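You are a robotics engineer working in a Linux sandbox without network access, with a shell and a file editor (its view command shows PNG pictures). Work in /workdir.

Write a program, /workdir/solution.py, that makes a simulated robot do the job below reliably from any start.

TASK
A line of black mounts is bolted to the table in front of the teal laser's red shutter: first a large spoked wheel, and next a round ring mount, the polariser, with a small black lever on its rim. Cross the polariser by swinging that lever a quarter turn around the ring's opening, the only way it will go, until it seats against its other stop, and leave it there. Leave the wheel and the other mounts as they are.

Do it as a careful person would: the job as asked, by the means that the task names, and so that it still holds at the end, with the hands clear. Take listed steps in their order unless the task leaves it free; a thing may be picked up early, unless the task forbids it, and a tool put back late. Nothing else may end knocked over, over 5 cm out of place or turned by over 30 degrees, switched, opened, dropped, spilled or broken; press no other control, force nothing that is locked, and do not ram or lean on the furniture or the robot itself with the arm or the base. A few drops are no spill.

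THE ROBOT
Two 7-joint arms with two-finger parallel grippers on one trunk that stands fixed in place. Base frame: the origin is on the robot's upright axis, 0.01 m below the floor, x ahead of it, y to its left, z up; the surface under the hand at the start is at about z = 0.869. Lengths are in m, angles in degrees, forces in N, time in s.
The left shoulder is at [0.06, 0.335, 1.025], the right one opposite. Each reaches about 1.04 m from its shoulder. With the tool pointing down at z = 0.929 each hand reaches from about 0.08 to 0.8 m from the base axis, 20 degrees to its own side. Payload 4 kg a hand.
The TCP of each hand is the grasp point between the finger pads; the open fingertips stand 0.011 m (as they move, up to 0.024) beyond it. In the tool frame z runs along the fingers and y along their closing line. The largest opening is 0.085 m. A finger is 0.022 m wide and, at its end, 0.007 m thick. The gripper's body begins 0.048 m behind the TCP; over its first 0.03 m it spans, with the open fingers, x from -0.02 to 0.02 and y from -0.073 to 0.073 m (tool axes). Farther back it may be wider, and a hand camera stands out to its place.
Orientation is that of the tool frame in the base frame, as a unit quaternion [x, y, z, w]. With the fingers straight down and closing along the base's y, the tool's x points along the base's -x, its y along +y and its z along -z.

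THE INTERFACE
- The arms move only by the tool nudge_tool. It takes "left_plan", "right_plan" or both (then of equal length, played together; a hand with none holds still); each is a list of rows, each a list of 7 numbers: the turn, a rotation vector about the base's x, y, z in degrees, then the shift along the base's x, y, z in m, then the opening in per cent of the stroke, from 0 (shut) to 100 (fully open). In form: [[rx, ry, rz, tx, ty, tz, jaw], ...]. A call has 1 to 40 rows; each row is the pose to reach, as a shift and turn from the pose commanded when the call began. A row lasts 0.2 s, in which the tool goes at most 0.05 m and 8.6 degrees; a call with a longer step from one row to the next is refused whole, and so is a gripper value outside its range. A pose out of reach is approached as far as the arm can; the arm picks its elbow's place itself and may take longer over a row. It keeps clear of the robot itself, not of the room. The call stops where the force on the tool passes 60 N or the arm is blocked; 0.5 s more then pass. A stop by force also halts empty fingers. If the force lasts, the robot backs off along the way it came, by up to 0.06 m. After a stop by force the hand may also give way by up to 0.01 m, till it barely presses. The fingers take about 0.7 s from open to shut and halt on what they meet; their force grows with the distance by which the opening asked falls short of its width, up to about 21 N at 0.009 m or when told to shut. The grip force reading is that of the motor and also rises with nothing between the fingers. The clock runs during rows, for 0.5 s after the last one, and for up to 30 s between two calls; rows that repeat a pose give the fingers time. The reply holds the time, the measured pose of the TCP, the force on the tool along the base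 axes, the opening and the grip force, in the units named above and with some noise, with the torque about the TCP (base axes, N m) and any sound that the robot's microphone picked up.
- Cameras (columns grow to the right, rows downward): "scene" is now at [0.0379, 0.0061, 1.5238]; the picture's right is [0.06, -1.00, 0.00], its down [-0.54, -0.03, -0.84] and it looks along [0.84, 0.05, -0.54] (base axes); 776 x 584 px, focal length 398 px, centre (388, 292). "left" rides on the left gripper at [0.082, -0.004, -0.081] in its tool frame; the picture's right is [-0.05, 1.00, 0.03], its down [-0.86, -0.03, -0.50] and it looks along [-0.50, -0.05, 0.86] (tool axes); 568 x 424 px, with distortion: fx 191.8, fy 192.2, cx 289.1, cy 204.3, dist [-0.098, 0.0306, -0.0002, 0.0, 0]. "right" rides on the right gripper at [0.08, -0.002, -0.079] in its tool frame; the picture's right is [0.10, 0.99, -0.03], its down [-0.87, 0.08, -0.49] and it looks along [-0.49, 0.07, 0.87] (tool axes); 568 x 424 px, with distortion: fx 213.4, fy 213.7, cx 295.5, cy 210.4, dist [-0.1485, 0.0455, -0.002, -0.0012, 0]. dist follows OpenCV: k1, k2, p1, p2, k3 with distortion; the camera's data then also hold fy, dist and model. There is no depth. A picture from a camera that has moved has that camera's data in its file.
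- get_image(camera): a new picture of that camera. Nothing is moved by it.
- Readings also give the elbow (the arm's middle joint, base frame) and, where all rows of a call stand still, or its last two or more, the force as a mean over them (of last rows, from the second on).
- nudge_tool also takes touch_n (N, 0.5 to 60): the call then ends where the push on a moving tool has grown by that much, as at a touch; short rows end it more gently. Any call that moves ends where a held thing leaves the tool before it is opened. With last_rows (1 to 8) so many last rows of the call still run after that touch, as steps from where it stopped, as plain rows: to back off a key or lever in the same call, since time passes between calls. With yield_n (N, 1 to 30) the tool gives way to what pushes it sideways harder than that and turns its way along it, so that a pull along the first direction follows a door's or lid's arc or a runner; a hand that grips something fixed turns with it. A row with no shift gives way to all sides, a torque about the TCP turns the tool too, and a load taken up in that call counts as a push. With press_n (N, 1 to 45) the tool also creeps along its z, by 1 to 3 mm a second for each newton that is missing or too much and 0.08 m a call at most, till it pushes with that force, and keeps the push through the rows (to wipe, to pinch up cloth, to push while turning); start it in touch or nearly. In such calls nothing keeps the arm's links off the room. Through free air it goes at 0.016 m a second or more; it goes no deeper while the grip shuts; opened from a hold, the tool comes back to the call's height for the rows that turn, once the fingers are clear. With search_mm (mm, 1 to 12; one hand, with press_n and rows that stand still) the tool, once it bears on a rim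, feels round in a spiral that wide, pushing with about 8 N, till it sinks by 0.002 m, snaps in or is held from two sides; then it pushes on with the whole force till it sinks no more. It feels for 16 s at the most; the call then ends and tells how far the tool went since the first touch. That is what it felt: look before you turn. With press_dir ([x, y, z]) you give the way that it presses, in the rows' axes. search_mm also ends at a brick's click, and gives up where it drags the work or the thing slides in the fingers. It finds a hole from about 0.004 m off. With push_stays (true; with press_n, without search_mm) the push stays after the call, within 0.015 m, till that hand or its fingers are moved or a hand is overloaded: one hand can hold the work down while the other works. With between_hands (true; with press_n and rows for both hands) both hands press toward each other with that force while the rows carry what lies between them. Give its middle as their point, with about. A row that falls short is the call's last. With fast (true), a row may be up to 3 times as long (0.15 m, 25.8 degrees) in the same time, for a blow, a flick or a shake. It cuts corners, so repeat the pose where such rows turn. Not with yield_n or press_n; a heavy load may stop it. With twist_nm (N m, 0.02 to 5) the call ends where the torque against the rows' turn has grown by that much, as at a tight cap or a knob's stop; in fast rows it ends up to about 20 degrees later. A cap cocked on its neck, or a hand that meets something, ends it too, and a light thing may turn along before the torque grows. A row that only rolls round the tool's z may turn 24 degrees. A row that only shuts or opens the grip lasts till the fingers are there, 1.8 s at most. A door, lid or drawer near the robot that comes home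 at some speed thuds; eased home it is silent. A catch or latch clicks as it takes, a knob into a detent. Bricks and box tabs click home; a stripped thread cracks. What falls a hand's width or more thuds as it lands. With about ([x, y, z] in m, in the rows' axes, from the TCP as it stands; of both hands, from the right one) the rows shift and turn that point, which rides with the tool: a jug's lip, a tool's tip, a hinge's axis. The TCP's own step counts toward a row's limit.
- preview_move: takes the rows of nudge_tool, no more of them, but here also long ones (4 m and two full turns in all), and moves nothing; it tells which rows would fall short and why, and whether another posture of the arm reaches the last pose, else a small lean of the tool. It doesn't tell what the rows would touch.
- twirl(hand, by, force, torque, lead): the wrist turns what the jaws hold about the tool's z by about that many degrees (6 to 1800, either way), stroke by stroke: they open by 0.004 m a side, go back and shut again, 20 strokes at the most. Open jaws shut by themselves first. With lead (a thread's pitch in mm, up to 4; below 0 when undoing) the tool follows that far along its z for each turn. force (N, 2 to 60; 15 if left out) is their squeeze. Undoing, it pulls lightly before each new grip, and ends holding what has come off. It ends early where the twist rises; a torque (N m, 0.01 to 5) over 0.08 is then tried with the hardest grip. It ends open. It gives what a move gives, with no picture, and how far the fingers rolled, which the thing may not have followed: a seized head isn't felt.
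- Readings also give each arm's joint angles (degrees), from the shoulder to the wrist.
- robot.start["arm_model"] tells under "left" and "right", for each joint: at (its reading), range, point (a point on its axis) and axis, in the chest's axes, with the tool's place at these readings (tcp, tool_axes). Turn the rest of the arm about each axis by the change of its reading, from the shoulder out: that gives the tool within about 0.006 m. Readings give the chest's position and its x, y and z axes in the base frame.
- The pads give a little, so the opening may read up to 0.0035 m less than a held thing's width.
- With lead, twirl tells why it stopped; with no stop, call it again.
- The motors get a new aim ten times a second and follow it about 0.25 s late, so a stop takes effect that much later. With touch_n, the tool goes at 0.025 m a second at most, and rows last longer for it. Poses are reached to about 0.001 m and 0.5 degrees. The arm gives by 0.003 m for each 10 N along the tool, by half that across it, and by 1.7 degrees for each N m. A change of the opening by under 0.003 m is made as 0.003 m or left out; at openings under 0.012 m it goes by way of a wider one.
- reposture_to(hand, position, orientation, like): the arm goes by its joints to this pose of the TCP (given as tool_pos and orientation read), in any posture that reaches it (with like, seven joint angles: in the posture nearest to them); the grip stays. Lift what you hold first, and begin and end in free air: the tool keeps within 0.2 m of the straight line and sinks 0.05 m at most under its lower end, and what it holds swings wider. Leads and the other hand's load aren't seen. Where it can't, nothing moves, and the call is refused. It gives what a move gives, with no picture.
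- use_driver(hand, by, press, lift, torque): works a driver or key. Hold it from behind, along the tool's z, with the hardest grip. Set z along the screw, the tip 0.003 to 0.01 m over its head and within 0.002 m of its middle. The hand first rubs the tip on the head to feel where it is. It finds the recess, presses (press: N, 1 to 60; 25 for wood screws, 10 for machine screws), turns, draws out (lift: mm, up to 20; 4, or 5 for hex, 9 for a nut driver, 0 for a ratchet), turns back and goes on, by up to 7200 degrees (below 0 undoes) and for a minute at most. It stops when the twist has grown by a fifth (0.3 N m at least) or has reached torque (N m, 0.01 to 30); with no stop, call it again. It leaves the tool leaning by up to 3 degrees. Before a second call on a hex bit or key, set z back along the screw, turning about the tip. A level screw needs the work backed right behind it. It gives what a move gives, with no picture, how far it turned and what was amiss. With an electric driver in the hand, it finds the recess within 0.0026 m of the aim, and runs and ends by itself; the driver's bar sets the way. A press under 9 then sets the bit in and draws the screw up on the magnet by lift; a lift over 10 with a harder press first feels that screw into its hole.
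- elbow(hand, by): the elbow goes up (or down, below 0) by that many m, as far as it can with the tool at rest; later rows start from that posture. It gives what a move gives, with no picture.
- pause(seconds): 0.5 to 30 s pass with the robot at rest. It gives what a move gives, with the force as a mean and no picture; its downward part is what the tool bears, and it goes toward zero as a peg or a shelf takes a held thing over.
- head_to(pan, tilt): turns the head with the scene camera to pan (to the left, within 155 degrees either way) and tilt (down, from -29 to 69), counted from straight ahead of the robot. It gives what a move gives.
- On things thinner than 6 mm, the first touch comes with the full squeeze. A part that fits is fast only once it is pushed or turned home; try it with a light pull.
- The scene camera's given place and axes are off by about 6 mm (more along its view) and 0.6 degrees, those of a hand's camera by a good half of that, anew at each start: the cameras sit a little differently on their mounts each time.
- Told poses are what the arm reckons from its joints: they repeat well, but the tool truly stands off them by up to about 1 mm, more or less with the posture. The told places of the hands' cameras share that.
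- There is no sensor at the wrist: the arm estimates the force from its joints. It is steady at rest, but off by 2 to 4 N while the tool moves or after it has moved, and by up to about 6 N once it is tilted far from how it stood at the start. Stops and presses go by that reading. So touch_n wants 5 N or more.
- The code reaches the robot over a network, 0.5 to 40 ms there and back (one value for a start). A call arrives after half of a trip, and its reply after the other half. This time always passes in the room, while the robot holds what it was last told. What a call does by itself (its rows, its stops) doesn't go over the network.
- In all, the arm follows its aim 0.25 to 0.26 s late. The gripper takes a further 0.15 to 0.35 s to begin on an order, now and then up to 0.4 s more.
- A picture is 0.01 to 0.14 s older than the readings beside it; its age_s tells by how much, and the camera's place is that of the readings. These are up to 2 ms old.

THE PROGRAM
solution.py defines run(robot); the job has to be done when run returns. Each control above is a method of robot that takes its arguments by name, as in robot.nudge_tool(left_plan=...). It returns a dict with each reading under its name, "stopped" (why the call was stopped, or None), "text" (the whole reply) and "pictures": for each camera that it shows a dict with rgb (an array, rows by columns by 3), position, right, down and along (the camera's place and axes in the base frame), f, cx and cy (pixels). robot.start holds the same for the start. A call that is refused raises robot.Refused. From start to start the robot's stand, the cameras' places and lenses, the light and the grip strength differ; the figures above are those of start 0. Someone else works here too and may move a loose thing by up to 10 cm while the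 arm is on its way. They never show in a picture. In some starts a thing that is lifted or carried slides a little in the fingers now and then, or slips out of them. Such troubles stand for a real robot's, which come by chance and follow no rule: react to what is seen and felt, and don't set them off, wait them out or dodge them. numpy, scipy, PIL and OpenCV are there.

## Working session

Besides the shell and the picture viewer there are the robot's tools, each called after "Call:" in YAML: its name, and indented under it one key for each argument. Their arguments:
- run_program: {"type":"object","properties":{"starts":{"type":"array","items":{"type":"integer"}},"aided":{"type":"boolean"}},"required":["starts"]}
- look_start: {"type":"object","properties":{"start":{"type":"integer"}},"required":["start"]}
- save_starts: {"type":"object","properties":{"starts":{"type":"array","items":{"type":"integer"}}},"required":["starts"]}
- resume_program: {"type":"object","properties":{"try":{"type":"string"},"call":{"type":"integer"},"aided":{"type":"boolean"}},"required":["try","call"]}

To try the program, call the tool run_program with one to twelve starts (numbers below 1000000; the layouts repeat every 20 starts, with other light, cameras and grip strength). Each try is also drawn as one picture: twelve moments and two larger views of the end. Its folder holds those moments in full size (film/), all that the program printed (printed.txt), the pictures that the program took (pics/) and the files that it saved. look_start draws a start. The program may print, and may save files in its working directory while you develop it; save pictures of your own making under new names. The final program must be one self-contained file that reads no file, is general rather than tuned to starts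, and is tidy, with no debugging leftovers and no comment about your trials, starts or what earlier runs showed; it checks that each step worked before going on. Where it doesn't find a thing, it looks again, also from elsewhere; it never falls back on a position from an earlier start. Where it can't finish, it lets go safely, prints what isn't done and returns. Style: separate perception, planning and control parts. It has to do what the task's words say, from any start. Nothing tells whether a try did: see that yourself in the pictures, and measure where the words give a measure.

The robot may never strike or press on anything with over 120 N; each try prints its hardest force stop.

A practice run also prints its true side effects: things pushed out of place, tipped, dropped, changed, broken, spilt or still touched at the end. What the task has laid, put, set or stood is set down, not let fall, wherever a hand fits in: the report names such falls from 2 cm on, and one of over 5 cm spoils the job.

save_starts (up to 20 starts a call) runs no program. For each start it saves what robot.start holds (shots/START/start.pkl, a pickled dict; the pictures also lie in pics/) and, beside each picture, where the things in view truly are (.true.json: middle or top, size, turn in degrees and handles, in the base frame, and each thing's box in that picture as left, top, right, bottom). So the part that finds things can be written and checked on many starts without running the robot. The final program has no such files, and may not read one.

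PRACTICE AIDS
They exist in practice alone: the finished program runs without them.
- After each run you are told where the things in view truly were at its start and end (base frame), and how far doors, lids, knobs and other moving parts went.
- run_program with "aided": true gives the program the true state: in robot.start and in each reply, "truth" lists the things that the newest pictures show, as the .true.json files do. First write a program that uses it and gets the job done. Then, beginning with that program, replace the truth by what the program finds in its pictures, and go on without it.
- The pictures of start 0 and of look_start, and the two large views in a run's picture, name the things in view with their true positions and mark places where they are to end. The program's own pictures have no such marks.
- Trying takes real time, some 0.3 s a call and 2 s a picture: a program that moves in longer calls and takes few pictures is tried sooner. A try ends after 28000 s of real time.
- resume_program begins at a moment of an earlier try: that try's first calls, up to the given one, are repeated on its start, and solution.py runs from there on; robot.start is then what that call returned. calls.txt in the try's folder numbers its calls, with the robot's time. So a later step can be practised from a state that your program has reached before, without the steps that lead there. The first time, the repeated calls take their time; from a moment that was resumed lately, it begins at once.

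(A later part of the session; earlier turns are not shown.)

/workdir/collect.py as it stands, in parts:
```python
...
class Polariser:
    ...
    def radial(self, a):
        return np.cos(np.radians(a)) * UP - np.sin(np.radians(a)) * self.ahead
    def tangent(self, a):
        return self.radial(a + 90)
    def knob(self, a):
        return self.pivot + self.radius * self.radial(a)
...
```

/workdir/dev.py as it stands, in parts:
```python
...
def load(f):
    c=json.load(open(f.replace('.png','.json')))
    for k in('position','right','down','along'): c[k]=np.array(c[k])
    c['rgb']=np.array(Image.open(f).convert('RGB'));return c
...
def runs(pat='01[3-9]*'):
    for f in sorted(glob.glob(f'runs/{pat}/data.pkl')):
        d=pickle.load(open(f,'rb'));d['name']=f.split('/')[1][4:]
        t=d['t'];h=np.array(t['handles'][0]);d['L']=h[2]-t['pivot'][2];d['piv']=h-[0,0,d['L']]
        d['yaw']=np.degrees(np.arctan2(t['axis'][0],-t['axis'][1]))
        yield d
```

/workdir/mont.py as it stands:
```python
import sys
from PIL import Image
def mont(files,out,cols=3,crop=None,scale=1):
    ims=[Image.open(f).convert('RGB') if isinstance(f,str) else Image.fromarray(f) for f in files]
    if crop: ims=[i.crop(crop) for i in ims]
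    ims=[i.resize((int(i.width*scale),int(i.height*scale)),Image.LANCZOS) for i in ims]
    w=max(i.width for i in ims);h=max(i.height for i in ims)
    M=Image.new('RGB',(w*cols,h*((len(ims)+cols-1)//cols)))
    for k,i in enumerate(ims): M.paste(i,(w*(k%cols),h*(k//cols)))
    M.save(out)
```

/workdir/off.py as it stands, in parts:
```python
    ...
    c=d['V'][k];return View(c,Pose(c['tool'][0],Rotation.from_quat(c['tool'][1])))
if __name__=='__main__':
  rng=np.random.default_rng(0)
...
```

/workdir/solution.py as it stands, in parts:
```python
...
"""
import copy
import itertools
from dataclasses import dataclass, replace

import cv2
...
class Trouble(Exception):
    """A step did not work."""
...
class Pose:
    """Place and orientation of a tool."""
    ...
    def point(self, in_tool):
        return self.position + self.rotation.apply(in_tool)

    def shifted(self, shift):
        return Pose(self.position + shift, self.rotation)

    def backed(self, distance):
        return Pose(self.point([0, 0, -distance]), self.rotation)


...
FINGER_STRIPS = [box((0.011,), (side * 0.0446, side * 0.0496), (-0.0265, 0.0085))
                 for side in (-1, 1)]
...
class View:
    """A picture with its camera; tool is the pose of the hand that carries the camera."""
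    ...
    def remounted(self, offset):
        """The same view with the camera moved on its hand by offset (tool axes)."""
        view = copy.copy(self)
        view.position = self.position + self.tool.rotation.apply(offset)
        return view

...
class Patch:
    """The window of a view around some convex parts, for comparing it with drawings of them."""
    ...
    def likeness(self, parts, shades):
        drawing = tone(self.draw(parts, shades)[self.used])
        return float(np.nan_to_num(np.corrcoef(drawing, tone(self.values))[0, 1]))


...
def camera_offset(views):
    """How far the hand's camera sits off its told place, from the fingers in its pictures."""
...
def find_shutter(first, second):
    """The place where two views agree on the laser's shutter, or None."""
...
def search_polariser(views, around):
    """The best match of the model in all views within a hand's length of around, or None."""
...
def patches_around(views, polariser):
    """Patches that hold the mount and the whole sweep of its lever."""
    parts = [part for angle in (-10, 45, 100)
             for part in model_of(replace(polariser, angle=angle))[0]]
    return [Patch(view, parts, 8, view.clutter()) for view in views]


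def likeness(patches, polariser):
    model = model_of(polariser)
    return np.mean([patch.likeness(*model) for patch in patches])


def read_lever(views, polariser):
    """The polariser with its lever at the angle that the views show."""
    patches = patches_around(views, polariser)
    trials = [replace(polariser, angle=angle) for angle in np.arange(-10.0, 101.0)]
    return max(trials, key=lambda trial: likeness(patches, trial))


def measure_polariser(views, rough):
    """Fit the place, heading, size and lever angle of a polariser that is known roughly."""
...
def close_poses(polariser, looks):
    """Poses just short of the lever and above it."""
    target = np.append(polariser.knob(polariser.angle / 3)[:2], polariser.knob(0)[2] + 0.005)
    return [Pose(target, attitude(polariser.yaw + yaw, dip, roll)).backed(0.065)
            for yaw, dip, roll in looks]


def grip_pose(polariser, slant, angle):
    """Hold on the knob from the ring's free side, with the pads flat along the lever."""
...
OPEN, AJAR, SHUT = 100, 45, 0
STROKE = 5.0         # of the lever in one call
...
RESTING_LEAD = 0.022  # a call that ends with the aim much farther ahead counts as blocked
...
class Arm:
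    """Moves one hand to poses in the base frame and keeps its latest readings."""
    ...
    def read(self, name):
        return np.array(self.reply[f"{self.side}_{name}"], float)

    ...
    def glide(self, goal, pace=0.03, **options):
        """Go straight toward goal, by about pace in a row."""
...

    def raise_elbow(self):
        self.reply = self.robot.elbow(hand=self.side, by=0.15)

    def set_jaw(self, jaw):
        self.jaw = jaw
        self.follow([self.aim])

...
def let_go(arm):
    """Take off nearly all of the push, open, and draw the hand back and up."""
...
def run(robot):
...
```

```bash
cd /workdir && cat > replay.py <<'E'
import sys,glob,time
from dev import load,np
import importlib
import main as S
from main import *
from multiprocessing import Pool
np.set_printoptions(suppress=True,linewidth=200,precision=1)
def views_of(run):
    cs=[load(f) for f in sorted(glob.glob(run+'/pics/*_right.png'))]
    R0=Rotation.from_quat([0,1,0,0]);ax=lambda c:Rotation.from_matrix(np.c_[c['right'],c['down'],c['along']])
    inT=R0.inv()*ax(cs[0]);R1=ax(cs[1])*inT.inv()
    A=np.vstack([R1.as_matrix()[:2],R1.as_matrix()[2]-R0.as_matrix()[2]])
    c=np.linalg.solve(A,np.r_[cs[1]['position'][:2]-[0.62,-0.22],cs[1]['position'][2]-cs[0]['position'][2]])
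    out=[]
    for k in cs:
        R=ax(k)*inT.inv();out.append(View(k,Pose(k['position']-R.apply(c),R)))
    return out,View(load(sorted(glob.glob(run+'/pics/*_scene.png'))[1]))
def best_score(vs,around):
    lo,hi=0.2,0.9
    for _ in range(6):
        S.LEAST_LIKENESS=m=(lo+hi)/2
        if search_polariser(vs,around) is None: hi=m
        else: lo=m
    S.LEAST_LIKENESS=0.45
    return lo
def one(run):
    cv2.setNumThreads(1)
    v,sc=views_of(run)
    if len(v)!=10: return run+' odd %d'%len(v)
    sh=find_shutter(sc,v[1]);around=sh+[-0.03,-0.31,-0.05]
    r=search_polariser(v[2:4],around);s1=best_score(v[2:4],around)
    off=camera_offset(v[2:7])
    view=copy.copy(v[2]);view.grey=np.median([o.grey for o in v[2:7]],axis=0)
    st=[view.tool.point(s-off) for s in FINGER_STRIPS]
    fl=min(Patch(view,[s],8).likeness(st,[1,2.5,2.5]) for s in st)
    vs=[x.remounted(off) for x in v]
    r2=search_polariser(vs[2:7],r.pivot);s2=best_score(vs[2:7],r.pivot)
    p=measure_polariser(vs[2:7],r2);l=likeness(patches_around(vs[2:7],p),p)
    q=measure_polariser(vs[7:],replace(p,angle=90));l2=likeness(patches_around(vs[7:],q),q)
    return f"{run[5:]} rel {(p.pivot-around)*1000} search {s1:.2f} {s2:.2f} rough {(r.pivot-p.pivot)*1000} fing {fl:.2f} off {off*1000} like {l:.2f} {l2:.2f} ang {p.angle} {q.angle} ({read_lever(vs[7:],p).angle}) d {(q.pivot-p.pivot)*1000}"
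if __name__=='__main__':
    with Pool(4) as P:
        for l in P.imap(one,sorted(sum([glob.glob('runs/'+a) for a in sys.argv[1:]],[]))): print(l)
E
cp solution.py main.py; nproc; OMP_NUM_THREADS=1 OPENBLAS_NUM_THREADS=1 python3 replay.py '01[45]_*'
```

```text
2
014_start0 rel [-2.8  3.9 21.4] search 0.76 0.64 rough [ 1.8  4.1 -2.4] fing 0.64 off [-2.5  0.1  4.5] like 0.69 0.64 ang 1.0 92.0 (92.0) d [-0.2 -0.1  0.4]
014_start209 rel [-15.8   2.1  26.5] search 0.71 0.60 rough [-0.2 -3.1 -1.5] fing 0.71 off [ 1.4 -1.4  3. ] like 0.66 0.61 ang 0.0 92.0 (92.0) d [ 0.9  0.3 -0.5]
014_start210 rel [27.8 12.1 24.1] search 0.68 0.62 rough [ 1.2 -1.1 -2.1] fing 0.75 off [ 2.  -1.3 -3.3] like 0.70 0.61 ang -1.0 91.0 (90.0) d [-0.6 -1.2  2. ]
015_start211 rel [-9.7 23.5 11.6] search 0.71 0.63 rough [ 2.7 -0.5 -1.6] fing 0.63 off [ 0.2 -2.2  0.4] like 0.67 0.64 ang 1.0 92.0 (92.0) d [ 0.1  0.2 -0.1]
015_start212 rel [27.5 15.1 12.7] search 0.70 0.60 rough [-4.5 -1.1  3.3] fing 0.67 off [ 2.6  2.5 -3.7] like 0.69 0.60 ang -1.0 92.0 (91.0) d [-0.1 -2.3  2.5]
015_start213 rel [-26.2  -9.6  10.6] search 0.66 0.57 rough [-1.8 -3.4  2.4] fing 0.59 off [ 4.3 -0.6 -2.3] like 0.68 0.64 ang -2.0 92.0 (92.0) d [ 0.9 -0.9 -0. ]
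015_start214 rel [ 8.9 -9.2 26.2] search 0.71 0.62 rough [-3.9 -3.8  1.8] fing 0.60 off [ 3.3  1.1 -4.4] like 0.70 0.62 ang 0.0 92.0 (92.0) d [ 0.3 -0.5  0.1]
015_start215 rel [  3.6 -30.2  22.2] search 0.63 0.60 rough [ 4.4 -3.8 -0.2] fing 0.59 off [ 3.1 -7.2 -7.7] like 0.71 0.60 ang -1.0 92.0 (91.0) d [ 1.1  0.1 -0.2]
015_start216 rel [-27.8  29.7  16.2] search 0.60 0.57 rough [-0.2 -0.7 -0.2] fing 0.40 off [ 3.   0.  -3.8] like 0.65 0.61 ang -1.0 91.0 (91.0) d [-0.1 -0.4  0.3]
015_start217 rel [11.4 -7.2 17.4] search 0.70 0.64 rough [-0.4  0.2 -4.4] fing 0.81 off [ 3.6 -1.  -0.6] like 0.70 0.63 ang 0.0 91.0 (91.0) d [ 0.7 -0.1 -0.2]
015_start218 rel [-33.2 -21.2  16.4] search 0.64 0.56 rough [-3.8 -0.8  2.6] fing 0.52 off [1.2 1.7 1.3] like 0.65 0.60 ang 0.0 89.0 (89.0) d [-0.2  0.5  1.1]
015_start219 rel [23.6  5.2 21.7] search 0.70 0.64 rough [-0.6 -0.2 -2.7] fing 0.79 off [ 1.8  1.3 -1.8] like 0.71 0.65 ang -1.0 93.0 (92.0) d [ 1.1  0.7 -1.1]
```

```bash
cd /workdir && python3 - <<'E'
s=open('main.py').read()
s=s.replace('''import copy
import itertools
from dataclasses''','''import copy
import itertools
from contextlib import suppress
from dataclasses''')
s=s.replace('''    def raise_elbow(self):
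        self.reply = self.robot.elbow(hand=self.side, by=0.15)
''','''    def raise_elbow(self):
        """As far as it will go: a high elbow leaves the wrist room to roll."""
        with suppress(self.robot.Refused):
            self.reply = self.robot.elbow(hand=self.side, by=0.15)
''')
s=s.replace(".backed(0.065)",".backed(0.07)")
open('main.py','w').write(s)
E
cat > inject1.py <<'E'


# ---- fault injection
_swing, _held, _slant, _search, _fs = swing_to_stop, held_angle, choose_slant, search_polariser, find_shutter
STATE = dict(cuts=[50, 86], fs=0)
def held_angle(p, pose, near):
    a = _held(p, pose, near)
    if STATE['cuts'] and a > STATE['cuts'][0]:
        STATE['cuts'].pop(0)
        raise Trouble('injected at %.0f' % a)
    return a
def swing_to_stop(arm, p, slant):
    print('swing from', p.angle, 'slant', slant, 'width', arm.read('gripper_width'))
    f = arm.follow
    def follow(poses, **k):
        f(poses, **k)
        print('%.0f/%.0fN' % (_held(p, arm.pose, p.angle + 20), np.linalg.norm(arm.read('contact_force'))), end=' ')
    arm.follow = follow
    try: _swing(arm, p, slant)
    finally:
        del arm.follow; print()
ALONG_BEAM = (0.47, 0.13, 0.39, 0.23)
def search_polariser(views, around):
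    r = _search(views, around)
    print('search', len(views), around.round(3), None if r is None else r.pivot.round(3))
    return r
def find_shutter(a, b):
    r = _fs(a, b); STATE['fs'] += 1
    print('shutter', r)
    return r if STATE['fs'] == 3 else None
E
cat main.py inject1.py > solution.py
```

```text
(no output)
```

Call:
run_program:
  starts: [0,105]
  aided: true

```text
start 0: the program ran to its end; ended at 187 s after 123 calls; force stops 0; side effects: none; picture: runs/016_start0/film.png
truly, at the start (base frame, m): polariser lever middle [0.88, -0.051, 0.973], turned to 0.0 degrees (shut 0.0, open 90.0); long steel post middle [0.616, 0.123, 0.919], turned -81.0 degrees; short steel post middle [0.663, 0.154, 0.907], turned -124.0 degrees; laser safety glasses middle [0.66, 0.31, 0.892], turned -59.0 degrees; blue glass filter middle [0.62, 0.005, 0.898], turned -144.0 degrees; red glass filter middle [0.647, 0.025, 0.898], turned -144.0 degrees; grey glass filter middle [0.674, 0.044, 0.898], turned -144.0 degrees; filter rack middle [0.652, 0.028, 0.881], turned -144.0 degrees; beam viewing card middle [0.543, -0.163, 0.869], turned -35.0 degrees
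truly, at the end (base frame, m): polariser lever middle [0.871, -0.051, 0.964], turned to 90.0 degrees (shut 0.0, open 90.0); post holder thumbscrew middle [0.713, -0.124, 0.916], turned to 0.0 degrees (shut 0.0, open 360.0); hex key middle [0.666, -0.271, 0.871], turned 5.0 degrees; flip beam block middle [0.949, -0.32, 0.946], turned to 90.0 degrees (shut 0.0, open 90.0); red glass filter middle [0.647, 0.025, 0.898], turned -144.0 degrees; blue glass filter middle [0.62, 0.005, 0.898], turned -144.0 degrees; grey glass filter middle [0.674, 0.044, 0.898], turned -144.0 degrees; filter rack middle [0.652, 0.028, 0.881], turned -144.0 degrees; filter wheel middle [0.882, 0.121, 0.991], turned to 0.0 degrees (shut 0.0, open 270.0); beam viewing card middle [0.543, -0.163, 0.869], turned -35.0 degrees; laser safety glasses middle [0.66, 0.31, 0.892], turned -59.0 degrees; long steel post middle [0.616, 0.123, 0.919], turned -81.0 degrees; power meter middle [0.686, -0.467, 0.909], turned -90.0 degrees; lint-free wipe middle [1.033, -0.02, 0.869], its own corners [[0.934, 0.018, 0.869], [0.934, 0.018, 0.87], [1.125, 0.033, 0.87], [1.125, 0.033, 0.869]], 52% lying open; short steel post middle [0.663, 0.154, 0.907], turned -124.0 degrees; sensor lead middle [0.842, -0.497, 0.898]
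truly, parts that move: polariser lever turns from 0 (shut) to 90 (open) degrees: 0 at the start, 0 to 90 on the way, 90 at the end; post holder thumbscrew turns from 0 (shut) to 360 (open) degrees: 0 at the start, 0 to 0 on the way, 0 at the end; meter on key slides from 0 (shut) to 1 (open) mm: -0 at the start, -0 to -0 on the way, -0 at the end; meter zero key slides from 0 (shut) to 1 (open) mm: -0 at the start, -0 to -0 on the way, -0 at the end; flip beam block turns from 0 (shut) to 90 (open) degrees: 90 at the start, 90 to 90 on the way, 90 at the end; filter wheel turns from 0 (shut) to 270 (open) degrees: 0 at the start, 0 to 0 on the way, 0 at the end; beam shutter turns from 0 (shut) to 70 (open) degrees: -0 at the start, -0 to -0 on the way, -0 at the end; laser power knob turns from 0 (shut) to 270 (open) degrees: 135 at the start, 135 to 135 on the way, 135 at the end
shutter [0.91416233 0.25661975 0.99242877]
shutter [0.92309867 0.26042658 0.98945781]
shutter [0.90825984 0.25372992 0.99778638]
search 2 [ 0.878 -0.216  0.948] None
search 2 [0.878 0.124 0.948] [0.895 0.123 0.973]
search 5 [0.895 0.123 0.973] None
search 2 [ 0.878 -0.136  0.948] [ 0.886 -0.041  0.961]
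search 5 [ 0.886 -0.041  0.961] [ 0.882 -0.048  0.965]
swing from 1.0 slant 62 width 0.0112
1/11N 1/24N 5/26N 10/26N 15/27N 19/25N 23/25N 28/25N 32/25N 35/25N 39/26N 43/25N 47/25N 51/27N 
Letting go to look again: injected at 51.
swing from 51.0 slant 62 width 0.0112
51/8N 51/15N 51/22N 52/27N 56/27N 60/27N 63/26N 66/25N 69/25N 72/22N 76/20N 79/22N 85/20N 91/22N 
Letting go to look again: injected at 91.
swing from 92.0 slant 62 width 0.0112
91/6N 91/11N 91/17N 91/21N 91/27N 91/29N 91/25N 91/24N 91/22N 91/20N 91/20N 
Letting go to look again: stopped in row 3 (right hand): the held thing left the tool; the commanded pose is now the measured one.
Crossing the polariser is not done: the right hand fell short of its pose.

start 105: the program ran to its end; ended at 176 s after 111 calls; force stops 0; side effects: none; picture: runs/016_start105/film.png
truly, at the start (base frame, m): polariser lever middle [0.986, 0.005, 0.953], turned to 0.0 degrees (shut 0.0, open 90.0)
truly, at the end (base frame, m): polariser lever middle [0.977, 0.005, 0.944], turned to 90.0 degrees (shut 0.0, open 90.0); post holder thumbscrew middle [0.817, -0.063, 0.897], turned to 0.0 degrees (shut 0.0, open 360.0); hex key middle [0.81, -0.223, 0.852], turned 21.0 degrees; flip beam block middle [1.046, -0.266, 0.926], turned to 90.0 degrees (shut 0.0, open 90.0); beam viewing card middle [0.733, -0.153, 0.85], turned -143.0 degrees; blue glass filter middle [0.762, 0.073, 0.879], turned -54.0 degrees; filter wheel middle [0.994, 0.175, 0.971], turned to 0.0 degrees (shut 0.0, open 270.0); red glass filter middle [0.742, 0.1, 0.879], turned -54.0 degrees; short steel post middle [0.786, 0.157, 0.887], turned -106.0 degrees; filter rack middle [0.739, 0.104, 0.862], turned -54.0 degrees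; grey glass filter middle [0.723, 0.127, 0.879], turned -54.0 degrees; lint-free wipe middle [1.14, 0.03, 0.85], its own corners [[1.043, 0.072, 0.849], [1.043, 0.071, 0.85], [1.233, 0.08, 0.85], [1.233, 0.08, 0.849]], 52% lying open; power meter middle [0.779, -0.404, 0.89], turned -92.0 degrees; long steel post middle [0.752, 0.225, 0.899], turned -35.0 degrees; screw dish middle [1.224, -0.185, 0.869], turned -41.0 degrees; beam shutter middle [1.019, 0.3, 0.963], turned to -0.0 degrees (shut 0.0, open 70.0)
truly, parts that move: polariser lever turns from 0 (shut) to 90 (open) degrees: 0 at the start, 0 to 90 on the way, 90 at the end; meter on key slides from 0 (shut) to 1 (open) mm: -0 at the start, -0 to -0 on the way, -0 at the end; post holder thumbscrew turns from 0 (shut) to 360 (open) degrees: 0 at the start, 0 to 0 on the way, 0 at the end; meter zero key slides from 0 (shut) to 1 (open) mm: -0 at the start, -0 to -0 on the way, -0 at the end; flip beam block turns from 0 (shut) to 90 (open) degrees: 90 at the start, 90 to 90 on the way, 90 at the end; filter wheel turns from 0 (shut) to 270 (open) degrees: 0 at the start, 0 to 0 on the way, 0 at the end; beam shutter turns from 0 (shut) to 70 (open) degrees: -0 at the start, -0 to -0 on the way, -0 at the end; laser power knob turns from 0 (shut) to 270 (open) degrees: 135 at the start, 135 to 135 on the way, 135 at the end
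shutter [1.02011151 0.30273927 0.9707004 ]
shutter [1.02199508 0.30174362 0.9728371 ]
shutter [1.01960331 0.30436382 0.97017552]
search 2 [ 0.99  -0.166  0.92 ] None
search 2 [0.99  0.174 0.92 ] [1.007 0.176 0.948]
Looking again: the right hand fell short of its pose.
search 2 [ 0.99  -0.086  0.92 ] [0.986 0.012 0.939]
search 5 [0.986 0.012 0.939] [0.985 0.008 0.943]
swing from -1.0 slant 47 width 0.0108
-4/7N -3/17N -1/25N 3/29N 7/32N 12/32N 17/32N 21/32N 26/34N 32/31N 37/27N 43/27N 48/21N 54/18N 
Letting go to look again: injected at 54.
swing from 53.0 slant 58 width 0.0113
58/7N 62/7N 66/9N 70/9N 74/7N 78/8N 83/6N 87/8N 
Letting go to look again: injected at 87.
swing from 88.0 slant 60 width 0.0113
92/4N 92/9N 92/11N 
The polariser is crossed: its lever is on the stop, seen at 91 degrees.
```

```bash
cd /workdir && cat runs/013_start105/printed.txt | cut -c1-200 | head -40; sed -n 60,130p collect.py
```

```text
slant 48 F 14 elbow 0.188
LOG=[]
def run(robot):
    D={}
    try: run2(robot,D)
    except Exception as e: print('EXC',str(e)[:60])
    pickle.dump(dict(D,LOG=LOG),open('data.pkl','wb'))
def run2(robot,D):
    t=[t for t in robot.start['truth'] if 'polar' in t['name']][0]
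    h=np.array(t['handles'][0]);L=h[2]-t['pivot'][2]
    pol=Polariser(h-L*UP,np.degrees(np.arctan2(t['axis'][0],-t['axis'][1])),L)
    rng=np.random.default_rng()
    V={};T={};D.update(V=V,T=T,t=t)
    arm,left=Arm(robot,'right'),Arm(robot,'left')
    def snap(name,cam='right'):
        r=robot.get_image(camera=cam);V[name]=dict(r['pictures'][cam],tool=(arm.pose[0],arm.pose[1].as_quat()),truth=r['truth'])
        for x in r['truth']: T.setdefault(x['name'],x)
    p,R=left.pose
    left.move((np.array([0.36,0.42,p[2]]),R))
    arm.aim=(np.array([0.62,-0.22,arm.pose[0][2]]),attitude(25,10))
    arm.reply=robot.reposture_to(hand='right',position=list(arm.aim[0]),orientation=list(arm.aim[1].as_quat()),like=[0,20,0,105,45,-40,-40])
    LOG.append(('right',0,0,{k:v for k,v in arm.reply.items() if k!='pictures'}))
    snap('scene','scene');snap('A')
    g=pol.pivot+rng.uniform(-1,1,3)*[0.04,0.03,0.015]
    for n,yaw,roll in(('B',35,-35),('C',48,20)):
        arm.move((g-0.18*heading(yaw,0)+0.12*UP,attitude(yaw,12,roll)));snap(n)
    for n,(yaw,pitch,roll) in zip('DFG',[(45,10,40),(40,14,-60),(55,12,0)]):
        arm.move((pol.knob(0)-0.065*heading(pol.yaw+yaw,pitch)+0.005*UP,attitude(pol.yaw+yaw,pitch,roll)));snap(n)
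    slant=next(s for s in range(62,20,-1) if in_reach(grip_pose(pol,s,0)))
    p,R=grip_pose(pol,slant,0)
    D['prev']=[robot.preview_move(right_plan=[[0,0,0,x,0,0,100]]) for x in(0.01,0.5)]
    arm.jaw=45
    arm.move((p-R.apply([0,0,0.04]),R));arm.move((p,R),0.008);snap('pre')
    arm.set_jaw(0)
    a=0;lead=0;run_f=[];out=[];D['out']=out
    stalls=0
    for i in range(60):
        goal=a+5
        p,R=grip_pose(pol,slant,goal)
        rows=[(p+lead*pol.tangent(goal),R)]*2
        if lead>0.022: rows+=[rows[0],(p+0.022*pol.tangent(goal),R)]
        arm.follow(rows)
        p,R=arm.pose;n=R.apply([0,1,0]);a0=a
        for _ in range(4): a+=np.degrees((p-pol.knob(a))@n/(pol.radius*pol.tangent(a)@n))
        lead+=np.radians(goal-a)*pol.radius
        f=-arm.read('contact_force')@pol.tangent(a)
        out.append((a,lead,f,float(arm.read('gripper_width'))))
        if arm.reply['stopped']: break
        run_f.append(f)
        stalls=stalls+1 if a>80 and a-a0<1.5 else 0
        if stalls==2 or f>52 or arm.read('gripper_width')<0.004: break
    snap('held')
    arm.move((p+0.002*pol.tangent(a),R),0.008)
    arm.set_jaw(45)
    arm.move((p-R.apply([0,0,0.04]),R),0.008)
    arm.move((p-R.apply([0,0,0.05])+0.06*UP,R));arm.jaw=100
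    for n,(yaw,pitch,roll) in zip('HI',[(40,14,-60),(55,12,0)]):
        arm.move((pol.knob(0)-0.03*pol.ahead-0.06*heading(pol.yaw+yaw,pitch)+0.01*UP,attitude(pol.yaw+yaw,pitch,roll)));snap(n)
    print('slant',slant,'F %.0f'%np.median(run_f),'elbow',round(min(l[3]['right_elbow'][2] for l in LOG)-pol.pivot[2],3))
```

```bash
cd /workdir && cat > frc.py <<'E'
from dev import runs,np
from main import *
import sys
np.set_printoptions(suppress=True,linewidth=220,precision=1)
for d in runs():
    print(d['name'],' '.join('%.0f/%.0f'%(a,f) for a,l,f,w in d['out']))
    if d['name']==sys.argv[1]: D=d
p=Polariser(D['piv'],D['yaw'],D['L']);a=0
for side,pos,q,r in D['LOG']:
    if side=='right' and r['right_gripper_width']<0.02:
        pose=Pose(np.array(r['right_tool_pos']),Rotation.from_quat(r['right_orientation']));a=held_angle(p,pose,a)
        B=np.array([p.tangent(a),p.radial(a),np.cross(p.tangent(a),p.radial(a))])
        print('%.0f'%a,'F',B@r['right_contact_force'],'knob',pose.rotation.inv().apply(p.knob(a)-pose.position)*1000,'lag',B@(pos-pose.position)*1000,np.array(r['right_joint angles']))
E
python3 frc.py start105
```

```text
start100 1/14 2/23 5/26 9/28 13/29 17/27 21/29 26/27 31/28 35/27 40/23 44/24 48/24 52/24 57/22 60/21 64/22 69/24 74/22 78/22 83/22 88/24 90/30 90/33 90/33
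start101 3/7 7/10 11/11 16/12 21/13 26/12 31/10 35/10 40/9 45/8 50/7 54/7 59/7 63/7 67/8 72/7 76/8 80/7 84/9 89/10 89/15 89/19
start102 5/2 9/3 15/4 20/5 25/2 30/3 35/1 40/2 45/2 50/0 55/2 59/2 64/2 69/3 74/4 78/5 83/4 88/5 90/9 90/15 90/20
start103 3/3 7/7 11/9 16/10 21/11 26/9 31/9 36/7 41/8 46/6 51/5 56/5 60/7 65/7 70/6 75/7 79/5 84/8 89/8 90/11 90/18
start104 2/7 4/13 6/20 10/25 14/26 18/26 24/27 29/25 34/21 39/20 44/20 48/18 53/19 58/17 62/17 66/17 71/17 75/18 80/19 84/20 88/22 90/26 90/32 90/34
start105 2/8 4/15 8/19 13/19 17/20 21/19 26/18 31/18 36/17 41/17 46/14 51/13 55/12 60/12 64/11 68/11 72/11 77/10 81/11 85/12 89/14 90/18 90/22
start106 4/5 8/7 13/10 18/10 24/11 29/7 34/6 38/7 44/7 49/4 54/5 59/5 64/6 69/5 74/4 79/3 83/3 88/6 90/9 90/14 90/18
start107 4/2 8/3 13/6 18/5 23/4 28/6 33/3 38/4 43/3 48/3 53/2 58/3 63/2 68/2 73/1 78/4 83/4 88/2 90/7 90/13 90/18
start108 -0/11 1/21 5/26 9/28 14/30 19/29 25/27 30/25 35/24 40/23 45/22 50/20 55/20 60/16 64/16 69/15 74/15 77/16 82/15 86/13 90/16 91/21 91/25
start111 3/-1 8/0 12/2 17/4 22/3 27/4 32/3 37/1 42/3 48/3 53/2 58/2 63/5 69/5 75/4 80/3 85/3 90/3 91/7 91/11
0 F [ 2.6  2.5 -1.6] knob [-0.8  0.  12.3] lag [-0.3  0.1  0.1] [  9.9  75.    6.2  24.3  95.3 -37.9 -93.3]
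2 F [-8.5  0.5  1.4] knob [-0.5  0.  12.4] lag [3.2 0.5 0.2] [  9.8  74.1   4.3  27.2  93.1 -36.8 -87.1]
4 F [-14.8   0.    3.6] knob [-1.  -0.  12.6] lag [ 5.6 -0.1  0.2] [  9.8  73.1   3.7  29.4  92.4 -36.2 -83.5]
8 F [-19.4  -0.8   3.9] knob [-0.9 -0.  12.5] lag [6.8 0.1 0.1] [  9.8  72.2   2.9  31.6  91.5 -35.9 -78.8]
13 F [-19.2  -1.8   5.7] knob [-0.7 -0.  12.7] lag [7.  0.3 0.2] [  9.9  71.    2.4  34.   90.9 -35.3 -73.7]
17 F [-20.2  -6.2   6.4] knob [-0.9 -0.  12.9] lag [ 7.8 -0.1  0.3] [ 10.   70.2   2.8  35.3  91.4 -35.6 -69.9]
21 F [-18.5  -4.8   5.2] knob [-0.5  0.  12.9] lag [8.1 0.2 0.4] [ 10.   69.2   2.2  37.5  90.4 -35.1 -64. ]
26 F [-18.4  -7.4   4.8] knob [-0.7 -0.  12.9] lag [8.3 0.  0.3] [ 10.1  68.5   2.3  38.9  90.6 -35.1 -59.1]
31 F [-17.8  -5.7   5.3] knob [-0.8  0.  13.2] lag [ 8.8 -0.3  0.5] [ 10.1  67.9   2.2  40.2  90.6 -35.2 -53.4]
36 F [-17.1  -7.9   4.8] knob [-0.9 -0.  13.2] lag [ 9.1 -0.3  0.4] [ 10.2  67.4   2.2  41.4  90.5 -35.2 -47.7]
41 F [-16.8  -6.5   3.3] knob [-0.8  0.  13.2] lag [ 8.9 -0.3  0.4] [  9.9  66.7   0.3  42.8  92.4 -34.  -41.2]
46 F [-14.3  -6.5   4.6] knob [-0.9  0.  13.1] lag [ 9.  -0.3  0.3] [  9.9  66.2   0.   44.2  92.  -33.6 -33.7]
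51 F [-13.1  -6.1   3.6] knob [-0.7  0.  13.3] lag [ 9.1 -0.4  0.4] [ 10.1  65.8   0.3  45.   92.5 -33.4 -27.2]
55 F [-12.3  -3.9   3.7] knob [-0.7  0.  13.5] lag [ 9.4 -0.5  0.6] [ 10.1  65.6   0.   46.   92.2 -33.2 -19.1]
60 F [-11.7  -5.1   2.1] knob [-0.4  0.  13.6] lag [10.2 -0.6  0.9] [ 10.2  65.4   0.5  46.3  93.  -33.4 -13.1]
64 F [-11.   -4.1   2.4] knob [-0.7  0.  13.3] lag [10.9 -0.5  0.4] [ 10.4  65.2   0.4  47.1  92.9 -32.9  -6.1]
68 F [-10.7  -2.3   0.8] knob [-0.8  0.  13.2] lag [11.6 -0.5  0.3] [ 10.6  65.3   0.8  47.2  93.5 -33.1   0.2]
72 F [-11.2  -1.4  -0.3] knob [-0.6  0.  13.3] lag [12.5 -0.5  0.5] [ 10.7  65.2   0.8  47.6  93.6 -32.8   6.6]
77 F [-10.2   2.1  -1. ] knob [-0.8 -0.  13.1] lag [13.1 -0.5  0.2] [ 10.8  65.4   1.   47.6  93.9 -32.9  12.5]
81 F [-11.    0.5  -0.4] knob [-0.6  0.  13. ] lag [14.1 -0.4  0.3] [ 10.9  65.4   1.   47.9  94.  -32.5  18.1]
85 F [-12.2   4.9  -2.7] knob [-0.7 -0.  13.1] lag [15.4 -0.6  0.3] [ 11.1  65.7   1.4  47.5  94.8 -32.7  22.4]
89 F [-14.2   5.9  -3.2] knob [-0.7  0.  12.8] lag [16.2 -0.5  0.2] [ 11.2  65.9   1.3  47.7  94.9 -32.2  27.6]
90 F [-18.3   7.7  -3.4] knob [-0.4 -0.  13.2] lag [20.4 -1.3  0.6] [ 11.6  66.    2.6  46.7  96.7 -33.1  27.5]
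90 F [-21.8  10.4  -5. ] knob [-0.4  0.  13. ] lag [25.4 -2.   0.5] [ 11.5  66.    2.3  46.8  96.3 -32.8  29.2]
90 F [-2.6 -0.5  1.2] knob [-0.4  0.  13. ] lag [ 2.1 -0.1 -0.1] [ 11.9  65.6   2.9  47.3  96.5 -32.4  27.5]
```

```bash
cd /workdir && cat > inject2.py <<'E'


# ---- experiment
def run(robot):
    arm = Arm(robot, 'right'); arm.jaw = SHUT
    p = Polariser(np.array([0.880, -0.051, 0.964]), -0.6, 0.057)
    angle = held_angle(p, arm.pose, 0)
    print('start', angle)
    for roll, sign in ((5, 1), (5, -1), (10, 1), (5, -1), (0, 1), (5, -1), (-4, 1)):
        lead = 0; out = []
        for _ in range(32):
            goal = angle + sign * STROKE
            pose, way = grip_pose(p, 62, goal), sign * p.tangent(goal)
            pose = Pose(pose.position, pose.rotation * Rotation.from_euler('z', -sign * roll, degrees=True))
            eased = max(lead - RESTING_LEAD, 0.0)
            t = pose.shifted(lead * way)
            if _ == 0: arm.glide(t)
            else: arm.follow([t] * 3 + [pose.shifted((lead - eased) * way)])
            gain = sign * (held_angle(p, arm.pose, angle) - angle)
            angle += sign * gain
            lead += np.radians(STROKE - gain) * p.radius
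            out.append('%.0f/%.0fN/%.0f/%.1f' % (angle, -arm.read('contact_force') @ way, lead * 1000, 1000 * arm.read('gripper_width')))
            if (angle > 82 and sign > 0) or (angle < 7 and sign < 0): break
        if sign > 0: print(roll, ' '.join(out[::2]))
        arm.glide(grip_pose(p, 62, angle), 0.008)
        arm.set_jaw(30); arm.set_jaw(SHUT)
    let_go(arm)
E
cat main.py inject2.py > solution.py; python3 - <<'E'
from main import *
p = Polariser(np.array([0.880, -0.051, 0.964]), -0.6, 0.057)
print((grip_pose(p,62,0).rotation.inv()*grip_pose(p,62,5).rotation).as_rotvec(degrees=True))
from dev import runs
for d in runs():
    e=[(np.linalg.norm(pos-r['right_tool_pos'])*1000,np.degrees((Rotation.from_quat(q)*Rotation.from_quat(r['right_orientation']).inv()).magnitude())) for s,pos,q,r in d['LOG'][2:] if r['right_gripper_width']>0.02]
    print(d['name'],np.round(np.max(e,0),2),np.round(np.median(e,0),2))
E
```

```text
[ 0.02235985 -0.55525554 -4.61201369]
start100 [1.03 0.3 ] [0.76 0.22]
start101 [0.96 0.37] [0.66 0.18]
start102 [2.12 1.88] [0.56 0.2 ]
start103 [0.83 0.38] [0.57 0.21]
start104 [1.1  0.48] [0.64 0.26]
start105 [0.91 0.34] [0.7  0.26]
start106 [1.9  1.86] [0.88 0.22]
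start107 [1.83 1.86] [0.52 0.29]
start108 [0.89 0.36] [0.44 0.22]
start111 [1.3 0.4] [0.81 0.2 ]
```

Call:
resume_program:
  try: "014_start0"
  call: 20
  aided: true

```text
start 0: the program crashed; ended at 90 s after 42 calls; force stops 0; side effects: polariser is still touched; picture: runs/017_start0/film.png
truly, at the start (base frame, m): polariser lever middle [0.88, -0.051, 0.973], turned to 0.0 degrees (shut 0.0, open 90.0); long steel post middle [0.616, 0.123, 0.919], turned -81.0 degrees; short steel post middle [0.663, 0.154, 0.907], turned -124.0 degrees; laser safety glasses middle [0.66, 0.31, 0.892], turned -59.0 degrees; blue glass filter middle [0.62, 0.005, 0.898], turned -144.0 degrees; red glass filter middle [0.647, 0.025, 0.898], turned -144.0 degrees; grey glass filter middle [0.674, 0.044, 0.898], turned -144.0 degrees; filter rack middle [0.652, 0.028, 0.881], turned -144.0 degrees; beam viewing card middle [0.543, -0.163, 0.869], turned -35.0 degrees
truly, at the end (base frame, m): polariser lever middle [0.871, -0.051, 0.965], turned to 84.8 degrees (shut 0.0, open 90.0); post holder thumbscrew middle [0.713, -0.124, 0.916], turned to 0.0 degrees (shut 0.0, open 360.0); filter wheel middle [0.882, 0.121, 0.991], turned to 0.0 degrees (shut 0.0, open 270.0); grey glass filter middle [0.674, 0.044, 0.898], turned -144.0 degrees; red glass filter middle [0.647, 0.025, 0.898], turned -144.0 degrees; filter rack middle [0.652, 0.028, 0.881], turned -144.0 degrees; blue glass filter middle [0.62, 0.005, 0.898], turned -144.0 degrees; lint-free wipe middle [1.033, -0.02, 0.869], its own corners [[0.934, 0.018, 0.869], [0.934, 0.018, 0.87], [1.125, 0.033, 0.87], [1.125, 0.033, 0.869]], 52% lying open; short steel post middle [0.663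, 0.154, 0.907], turned -124.0 degrees; long steel post middle [0.616, 0.123, 0.919], turned -81.0 degrees; hex key middle [0.666, -0.271, 0.871], turned 5.0 degrees; flip beam block middle [0.949, -0.32, 0.946], turned to 90.0 degrees (shut 0.0, open 90.0); beam viewing card middle [0.543, -0.163, 0.869], turned -35.0 degrees; beam shutter middle [0.903, 0.246, 0.983], turned to -0.0 degrees (shut 0.0, open 70.0); laser safety glasses middle [0.66, 0.31, 0.892], turned -59.0 degrees; screw dish middle [1.139, -0.249, 0.889], turned -150.0 degrees
truly, parts that move: polariser lever turns from 0 (shut) to 90 (open) degrees: 0 at the start, 0 to 85.3 on the way, 84.8 at the end; post holder thumbscrew turns from 0 (shut) to 360 (open) degrees: 0 at the start, 0 to 0 on the way, 0 at the end; meter on key slides from 0 (shut) to 1 (open) mm: -0 at the start, -0 to -0 on the way, -0 at the end; meter zero key slides from 0 (shut) to 1 (open) mm: -0 at the start, -0 to -0 on the way, -0 at the end; flip beam block turns from 0 (shut) to 90 (open) degrees: 90 at the start, 90 to 90 on the way, 90 at the end; filter wheel turns from 0 (shut) to 270 (open) degrees: 0 at the start, 0 to 0 on the way, 0 at the end; beam shutter turns from 0 (shut) to 70 (open) degrees: -0 at the start, -0 to -0 on the way, -0 at the end
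start 0.10114345612973384
5 0/15N/5/13.7 7/23N/8/12.8 15/24N/10/12.8 24/25N/11/12.4 32/23N/13/12.4 40/22N/15/12.8 47/23N/18/13.1 55/23N/20/12.8 63/23N/22/12.8 69/23N/26/13.1 76/23N/29/13.1 85/21N/30/12.8
Traceback (most recent call last):
  File "solution.py", line 636, in run
    else: arm.follow([t] * 3 + [pose.shifted((lead - eased) * way)])
          ~~~~~~~~~~^^^^^^^^^^^^^^^^^^^^^^^^^^^^^^^^^^^^^^^^^^^^^^^^
  File "solution.py", line 439, in follow
    self.reply = self.robot.nudge_tool(**{f"{self.side}_plan": rows}, **options)
                 ~~~~~~~~~~~~~~~~~~~~~^^^^^^^^^^^^^^^^^^^^^^^^^^^^^^^^^^^^^^^^^^
Refused: row 1 steps farther than a row can; nothing moved
```

```bash
cd /workdir && cp main.py solution.py && python3 frc.py start100 | tail -n +11; python3 frc.py start104 | tail -n 8
```

```text
0 F [ 0.  -0.6  0.1] knob [-1.5 -0.  12. ] lag [-0.2 -0.4 -0.3] [ -1.7  63.8  -6.   47.3  98.7 -55.7 -73.9]
1 F [-13.7  -0.4   4.3] knob [-1.1 -0.  12. ] lag [ 4.6 -0.2 -0.3] [ -1.6  63.6  -5.9  47.5  98.8 -55.6 -70.9]
2 F [-22.7   0.1   5.9] knob [-1.1  0.  12.1] lag [ 8.2 -0.4 -0.3] [ -1.7  62.9  -6.4  49.3  98.1 -54.6 -68.4]
5 F [-25.6  -1.8   5.4] knob [-1.1  0.  12.3] lag [ 9.5 -0.2 -0. ] [ -1.9  62.2  -6.6  50.8  97.7 -54.4 -65.9]
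9 F [-28.1  -1.9   7.6] knob [-1.3  0.  12.6] lag [10.6 -0.6  0. ] [ -1.9  61.5  -6.7  52.   97.8 -54.2 -62.3]
13 F [-28.5  -3.8   6.1] knob [-1.  -0.  13.2] lag [11.3 -0.4  0.6] [ -2.2  60.8  -7.1  53.8  97.3 -53.6 -57.2]
17 F [-27.5  -5.    4.9] knob [-0.7  0.  13.6] lag [12.1 -0.3  1. ] [ -2.2  60.1  -7.1  55.   97.5 -53.4 -52.7]
21 F [-28.5  -5.9   4.5] knob [-0.6 -0.  14. ] lag [12.8 -0.4  1.4] [ -2.4  59.6  -7.5  56.5  97.2 -53.1 -47.4]
26 F [-27.2  -7.7   5.8] knob [-0.4  0.  14.6] lag [13.1 -0.6  2. ] [ -2.4  58.9  -7.4  57.7  97.5 -52.6 -42.7]
31 F [-27.8  -7.9   3.8] knob [-0.1  0.  15. ] lag [13.3 -0.5  2.5] [ -2.4  58.3  -7.5  58.9  97.8 -52.3 -37.2]
35 F [-26.8  -9.2   3.1] knob [ 0.  -0.  15.4] lag [13.6 -0.7  2.8] [ -2.7  58.   -7.9  60.   97.6 -52.2 -31. ]
40 F [-22.8  -9.5   1.4] knob [ 0.3 -0.  15.8] lag [14.4 -0.9  3.3] [ -3.3  57.5  -9.4  61.   99.2 -50.8 -25.8]
44 F [-24.5 -11.5   1.3] knob [ 0.6 -0.  15.9] lag [15.2 -0.8  3.5] [ -3.4  57.2  -9.7  62.   99.2 -50.4 -19.8]
48 F [-23.8  -9.4   0.5] knob [ 0.6  0.  16.3] lag [16.2 -1.2  3.9] [ -3.4  56.9  -9.7  62.6  99.7 -50.1 -14.7]
52 F [-23.7  -8.8  -1. ] knob [ 0.7 -0.  16.6] lag [16.9 -1.1  4.3] [ -3.7  57.  -10.1  63.2  99.7 -50.1  -8.5]
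57 F [-21.5  -6.7  -3.3] knob [ 1.1 -0.  17. ] lag [17.8 -1.1  4.7] [ -3.7  56.7 -10.2  63.8 100.2 -49.6  -2.7]
60 F [-21.3  -3.9  -2.1] knob [ 1.3 -0.  17.3] lag [19.7 -1.5  5.1] [ -3.6  56.5 -10.1  64.2 100.7 -49.2   2.3]
64 F [-21.6  -2.6  -4. ] knob [ 1.4 -0.  17.5] lag [21.2 -1.5  5.3] [ -3.8  56.6 -10.4  64.6 100.8 -48.9   7.3]
69 F [-23.6  -1.1  -3.7] knob [ 1.6  0.  17.4] lag [21.8 -1.   5.3] [ -3.8  56.4 -10.7  65.4 100.7 -48.2  12.7]
74 F [-21.7  -0.6  -4.4] knob [ 1.5  0.  17.6] lag [22.1 -0.8  5.4] [ -4.   56.8 -10.9  65.2 101.4 -48.5  18.2]
78 F [-22.1   1.5  -6.2] knob [ 1.8  0.  17.4] lag [22.9 -0.5  5.4] [ -3.9  57.  -10.8  65.  102.2 -48.4  23.6]
83 F [-22.5   4.2  -7.6] knob [ 1.6 -0.  17.6] lag [23.1 -0.4  5.4] [ -3.9  57.2 -11.1  65.3 102.4 -47.9  29. ]
88 F [-24.4  10.2  -9.5] knob [ 1.4  0.  17.7] lag [23.8 -0.6  5.2] [ -3.8  57.4 -11.   65.  103.3 -47.6  33.7]
90 F [-29.6  12.7 -10. ] knob [ 1.8  0.  17.5] lag [26.7 -0.9  5.3] [ -3.8  57.9 -11.   64.2 104.2 -48.2  37.2]
90 F [-33.2  14.9 -11.2] knob [ 2.  -0.  17.4] lag [29.2 -1.6  5.3] [ -3.9  58.3 -11.1  63.4 104.6 -49.   39.1]
90 F [-32.7  12.7 -11. ] knob [ 2.  -0.  17.3] lag [29.2 -1.7  5.1] [ -3.9  58.1 -11.1  63.9 104.3 -48.5  39.7]
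90 F [-5.6 -0.6 -0.2] knob [ 2.1 -0.  17.3] lag [ 2.  0. -0.] [ -3.9  57.8 -11.1  64.4 104.  -48.2  39.5]
75 F [-18.1   2.5   0.6] knob [-0.6 -0.  13.7] lag [15.  -0.4  1.2] [ -0.9  55.3   3.6  69.4  94.6 -63.6  24.8]
80 F [-19.3   5.8  -0.1] knob [-0.7  0.  14. ] lag [15.6 -0.7  1.4] [ -0.8  55.4   3.6  69.6  94.9 -63.2  30. ]
84 F [-20.4   8.1  -0.8] knob [-0.7 -0.  13.6] lag [16.3 -0.7  1.1] [ -0.8  55.4   3.5  70.1  94.9 -62.6  35.5]
88 F [-22.1  10.   -0.6] knob [-0.7 -0.  13.6] lag [17.3 -0.8  1.1] [ -0.6  55.4   3.5  70.6  94.8 -61.9  40.6]
90 F [-26.1  11.5  -2. ] knob [-0.7  0.  13.8] lag [20.5 -1.5  1.2] [  0.3  55.4   5.2  70.1  94.8 -62.6  42.6]
90 F [-32.   14.6  -2.9] knob [-0.6 -0.  13.7] lag [25.6 -2.4  1.2] [  0.3  55.6   5.3  69.5  95.2 -62.9  43.6]
90 F [-33.6  15.7  -3.1] knob [-0.6 -0.  13.7] lag [27.4 -2.5  1.2] [  0.2  55.7   5.2  69.5  95.1 -63.   44.1]
90 F [-6.4  2.9  2. ] knob [-0.7 -0.  13.7] lag [ 2.  -0.1 -0. ] [  0.3  55.4   5.1  70.   95.  -62.7  43.3]
```

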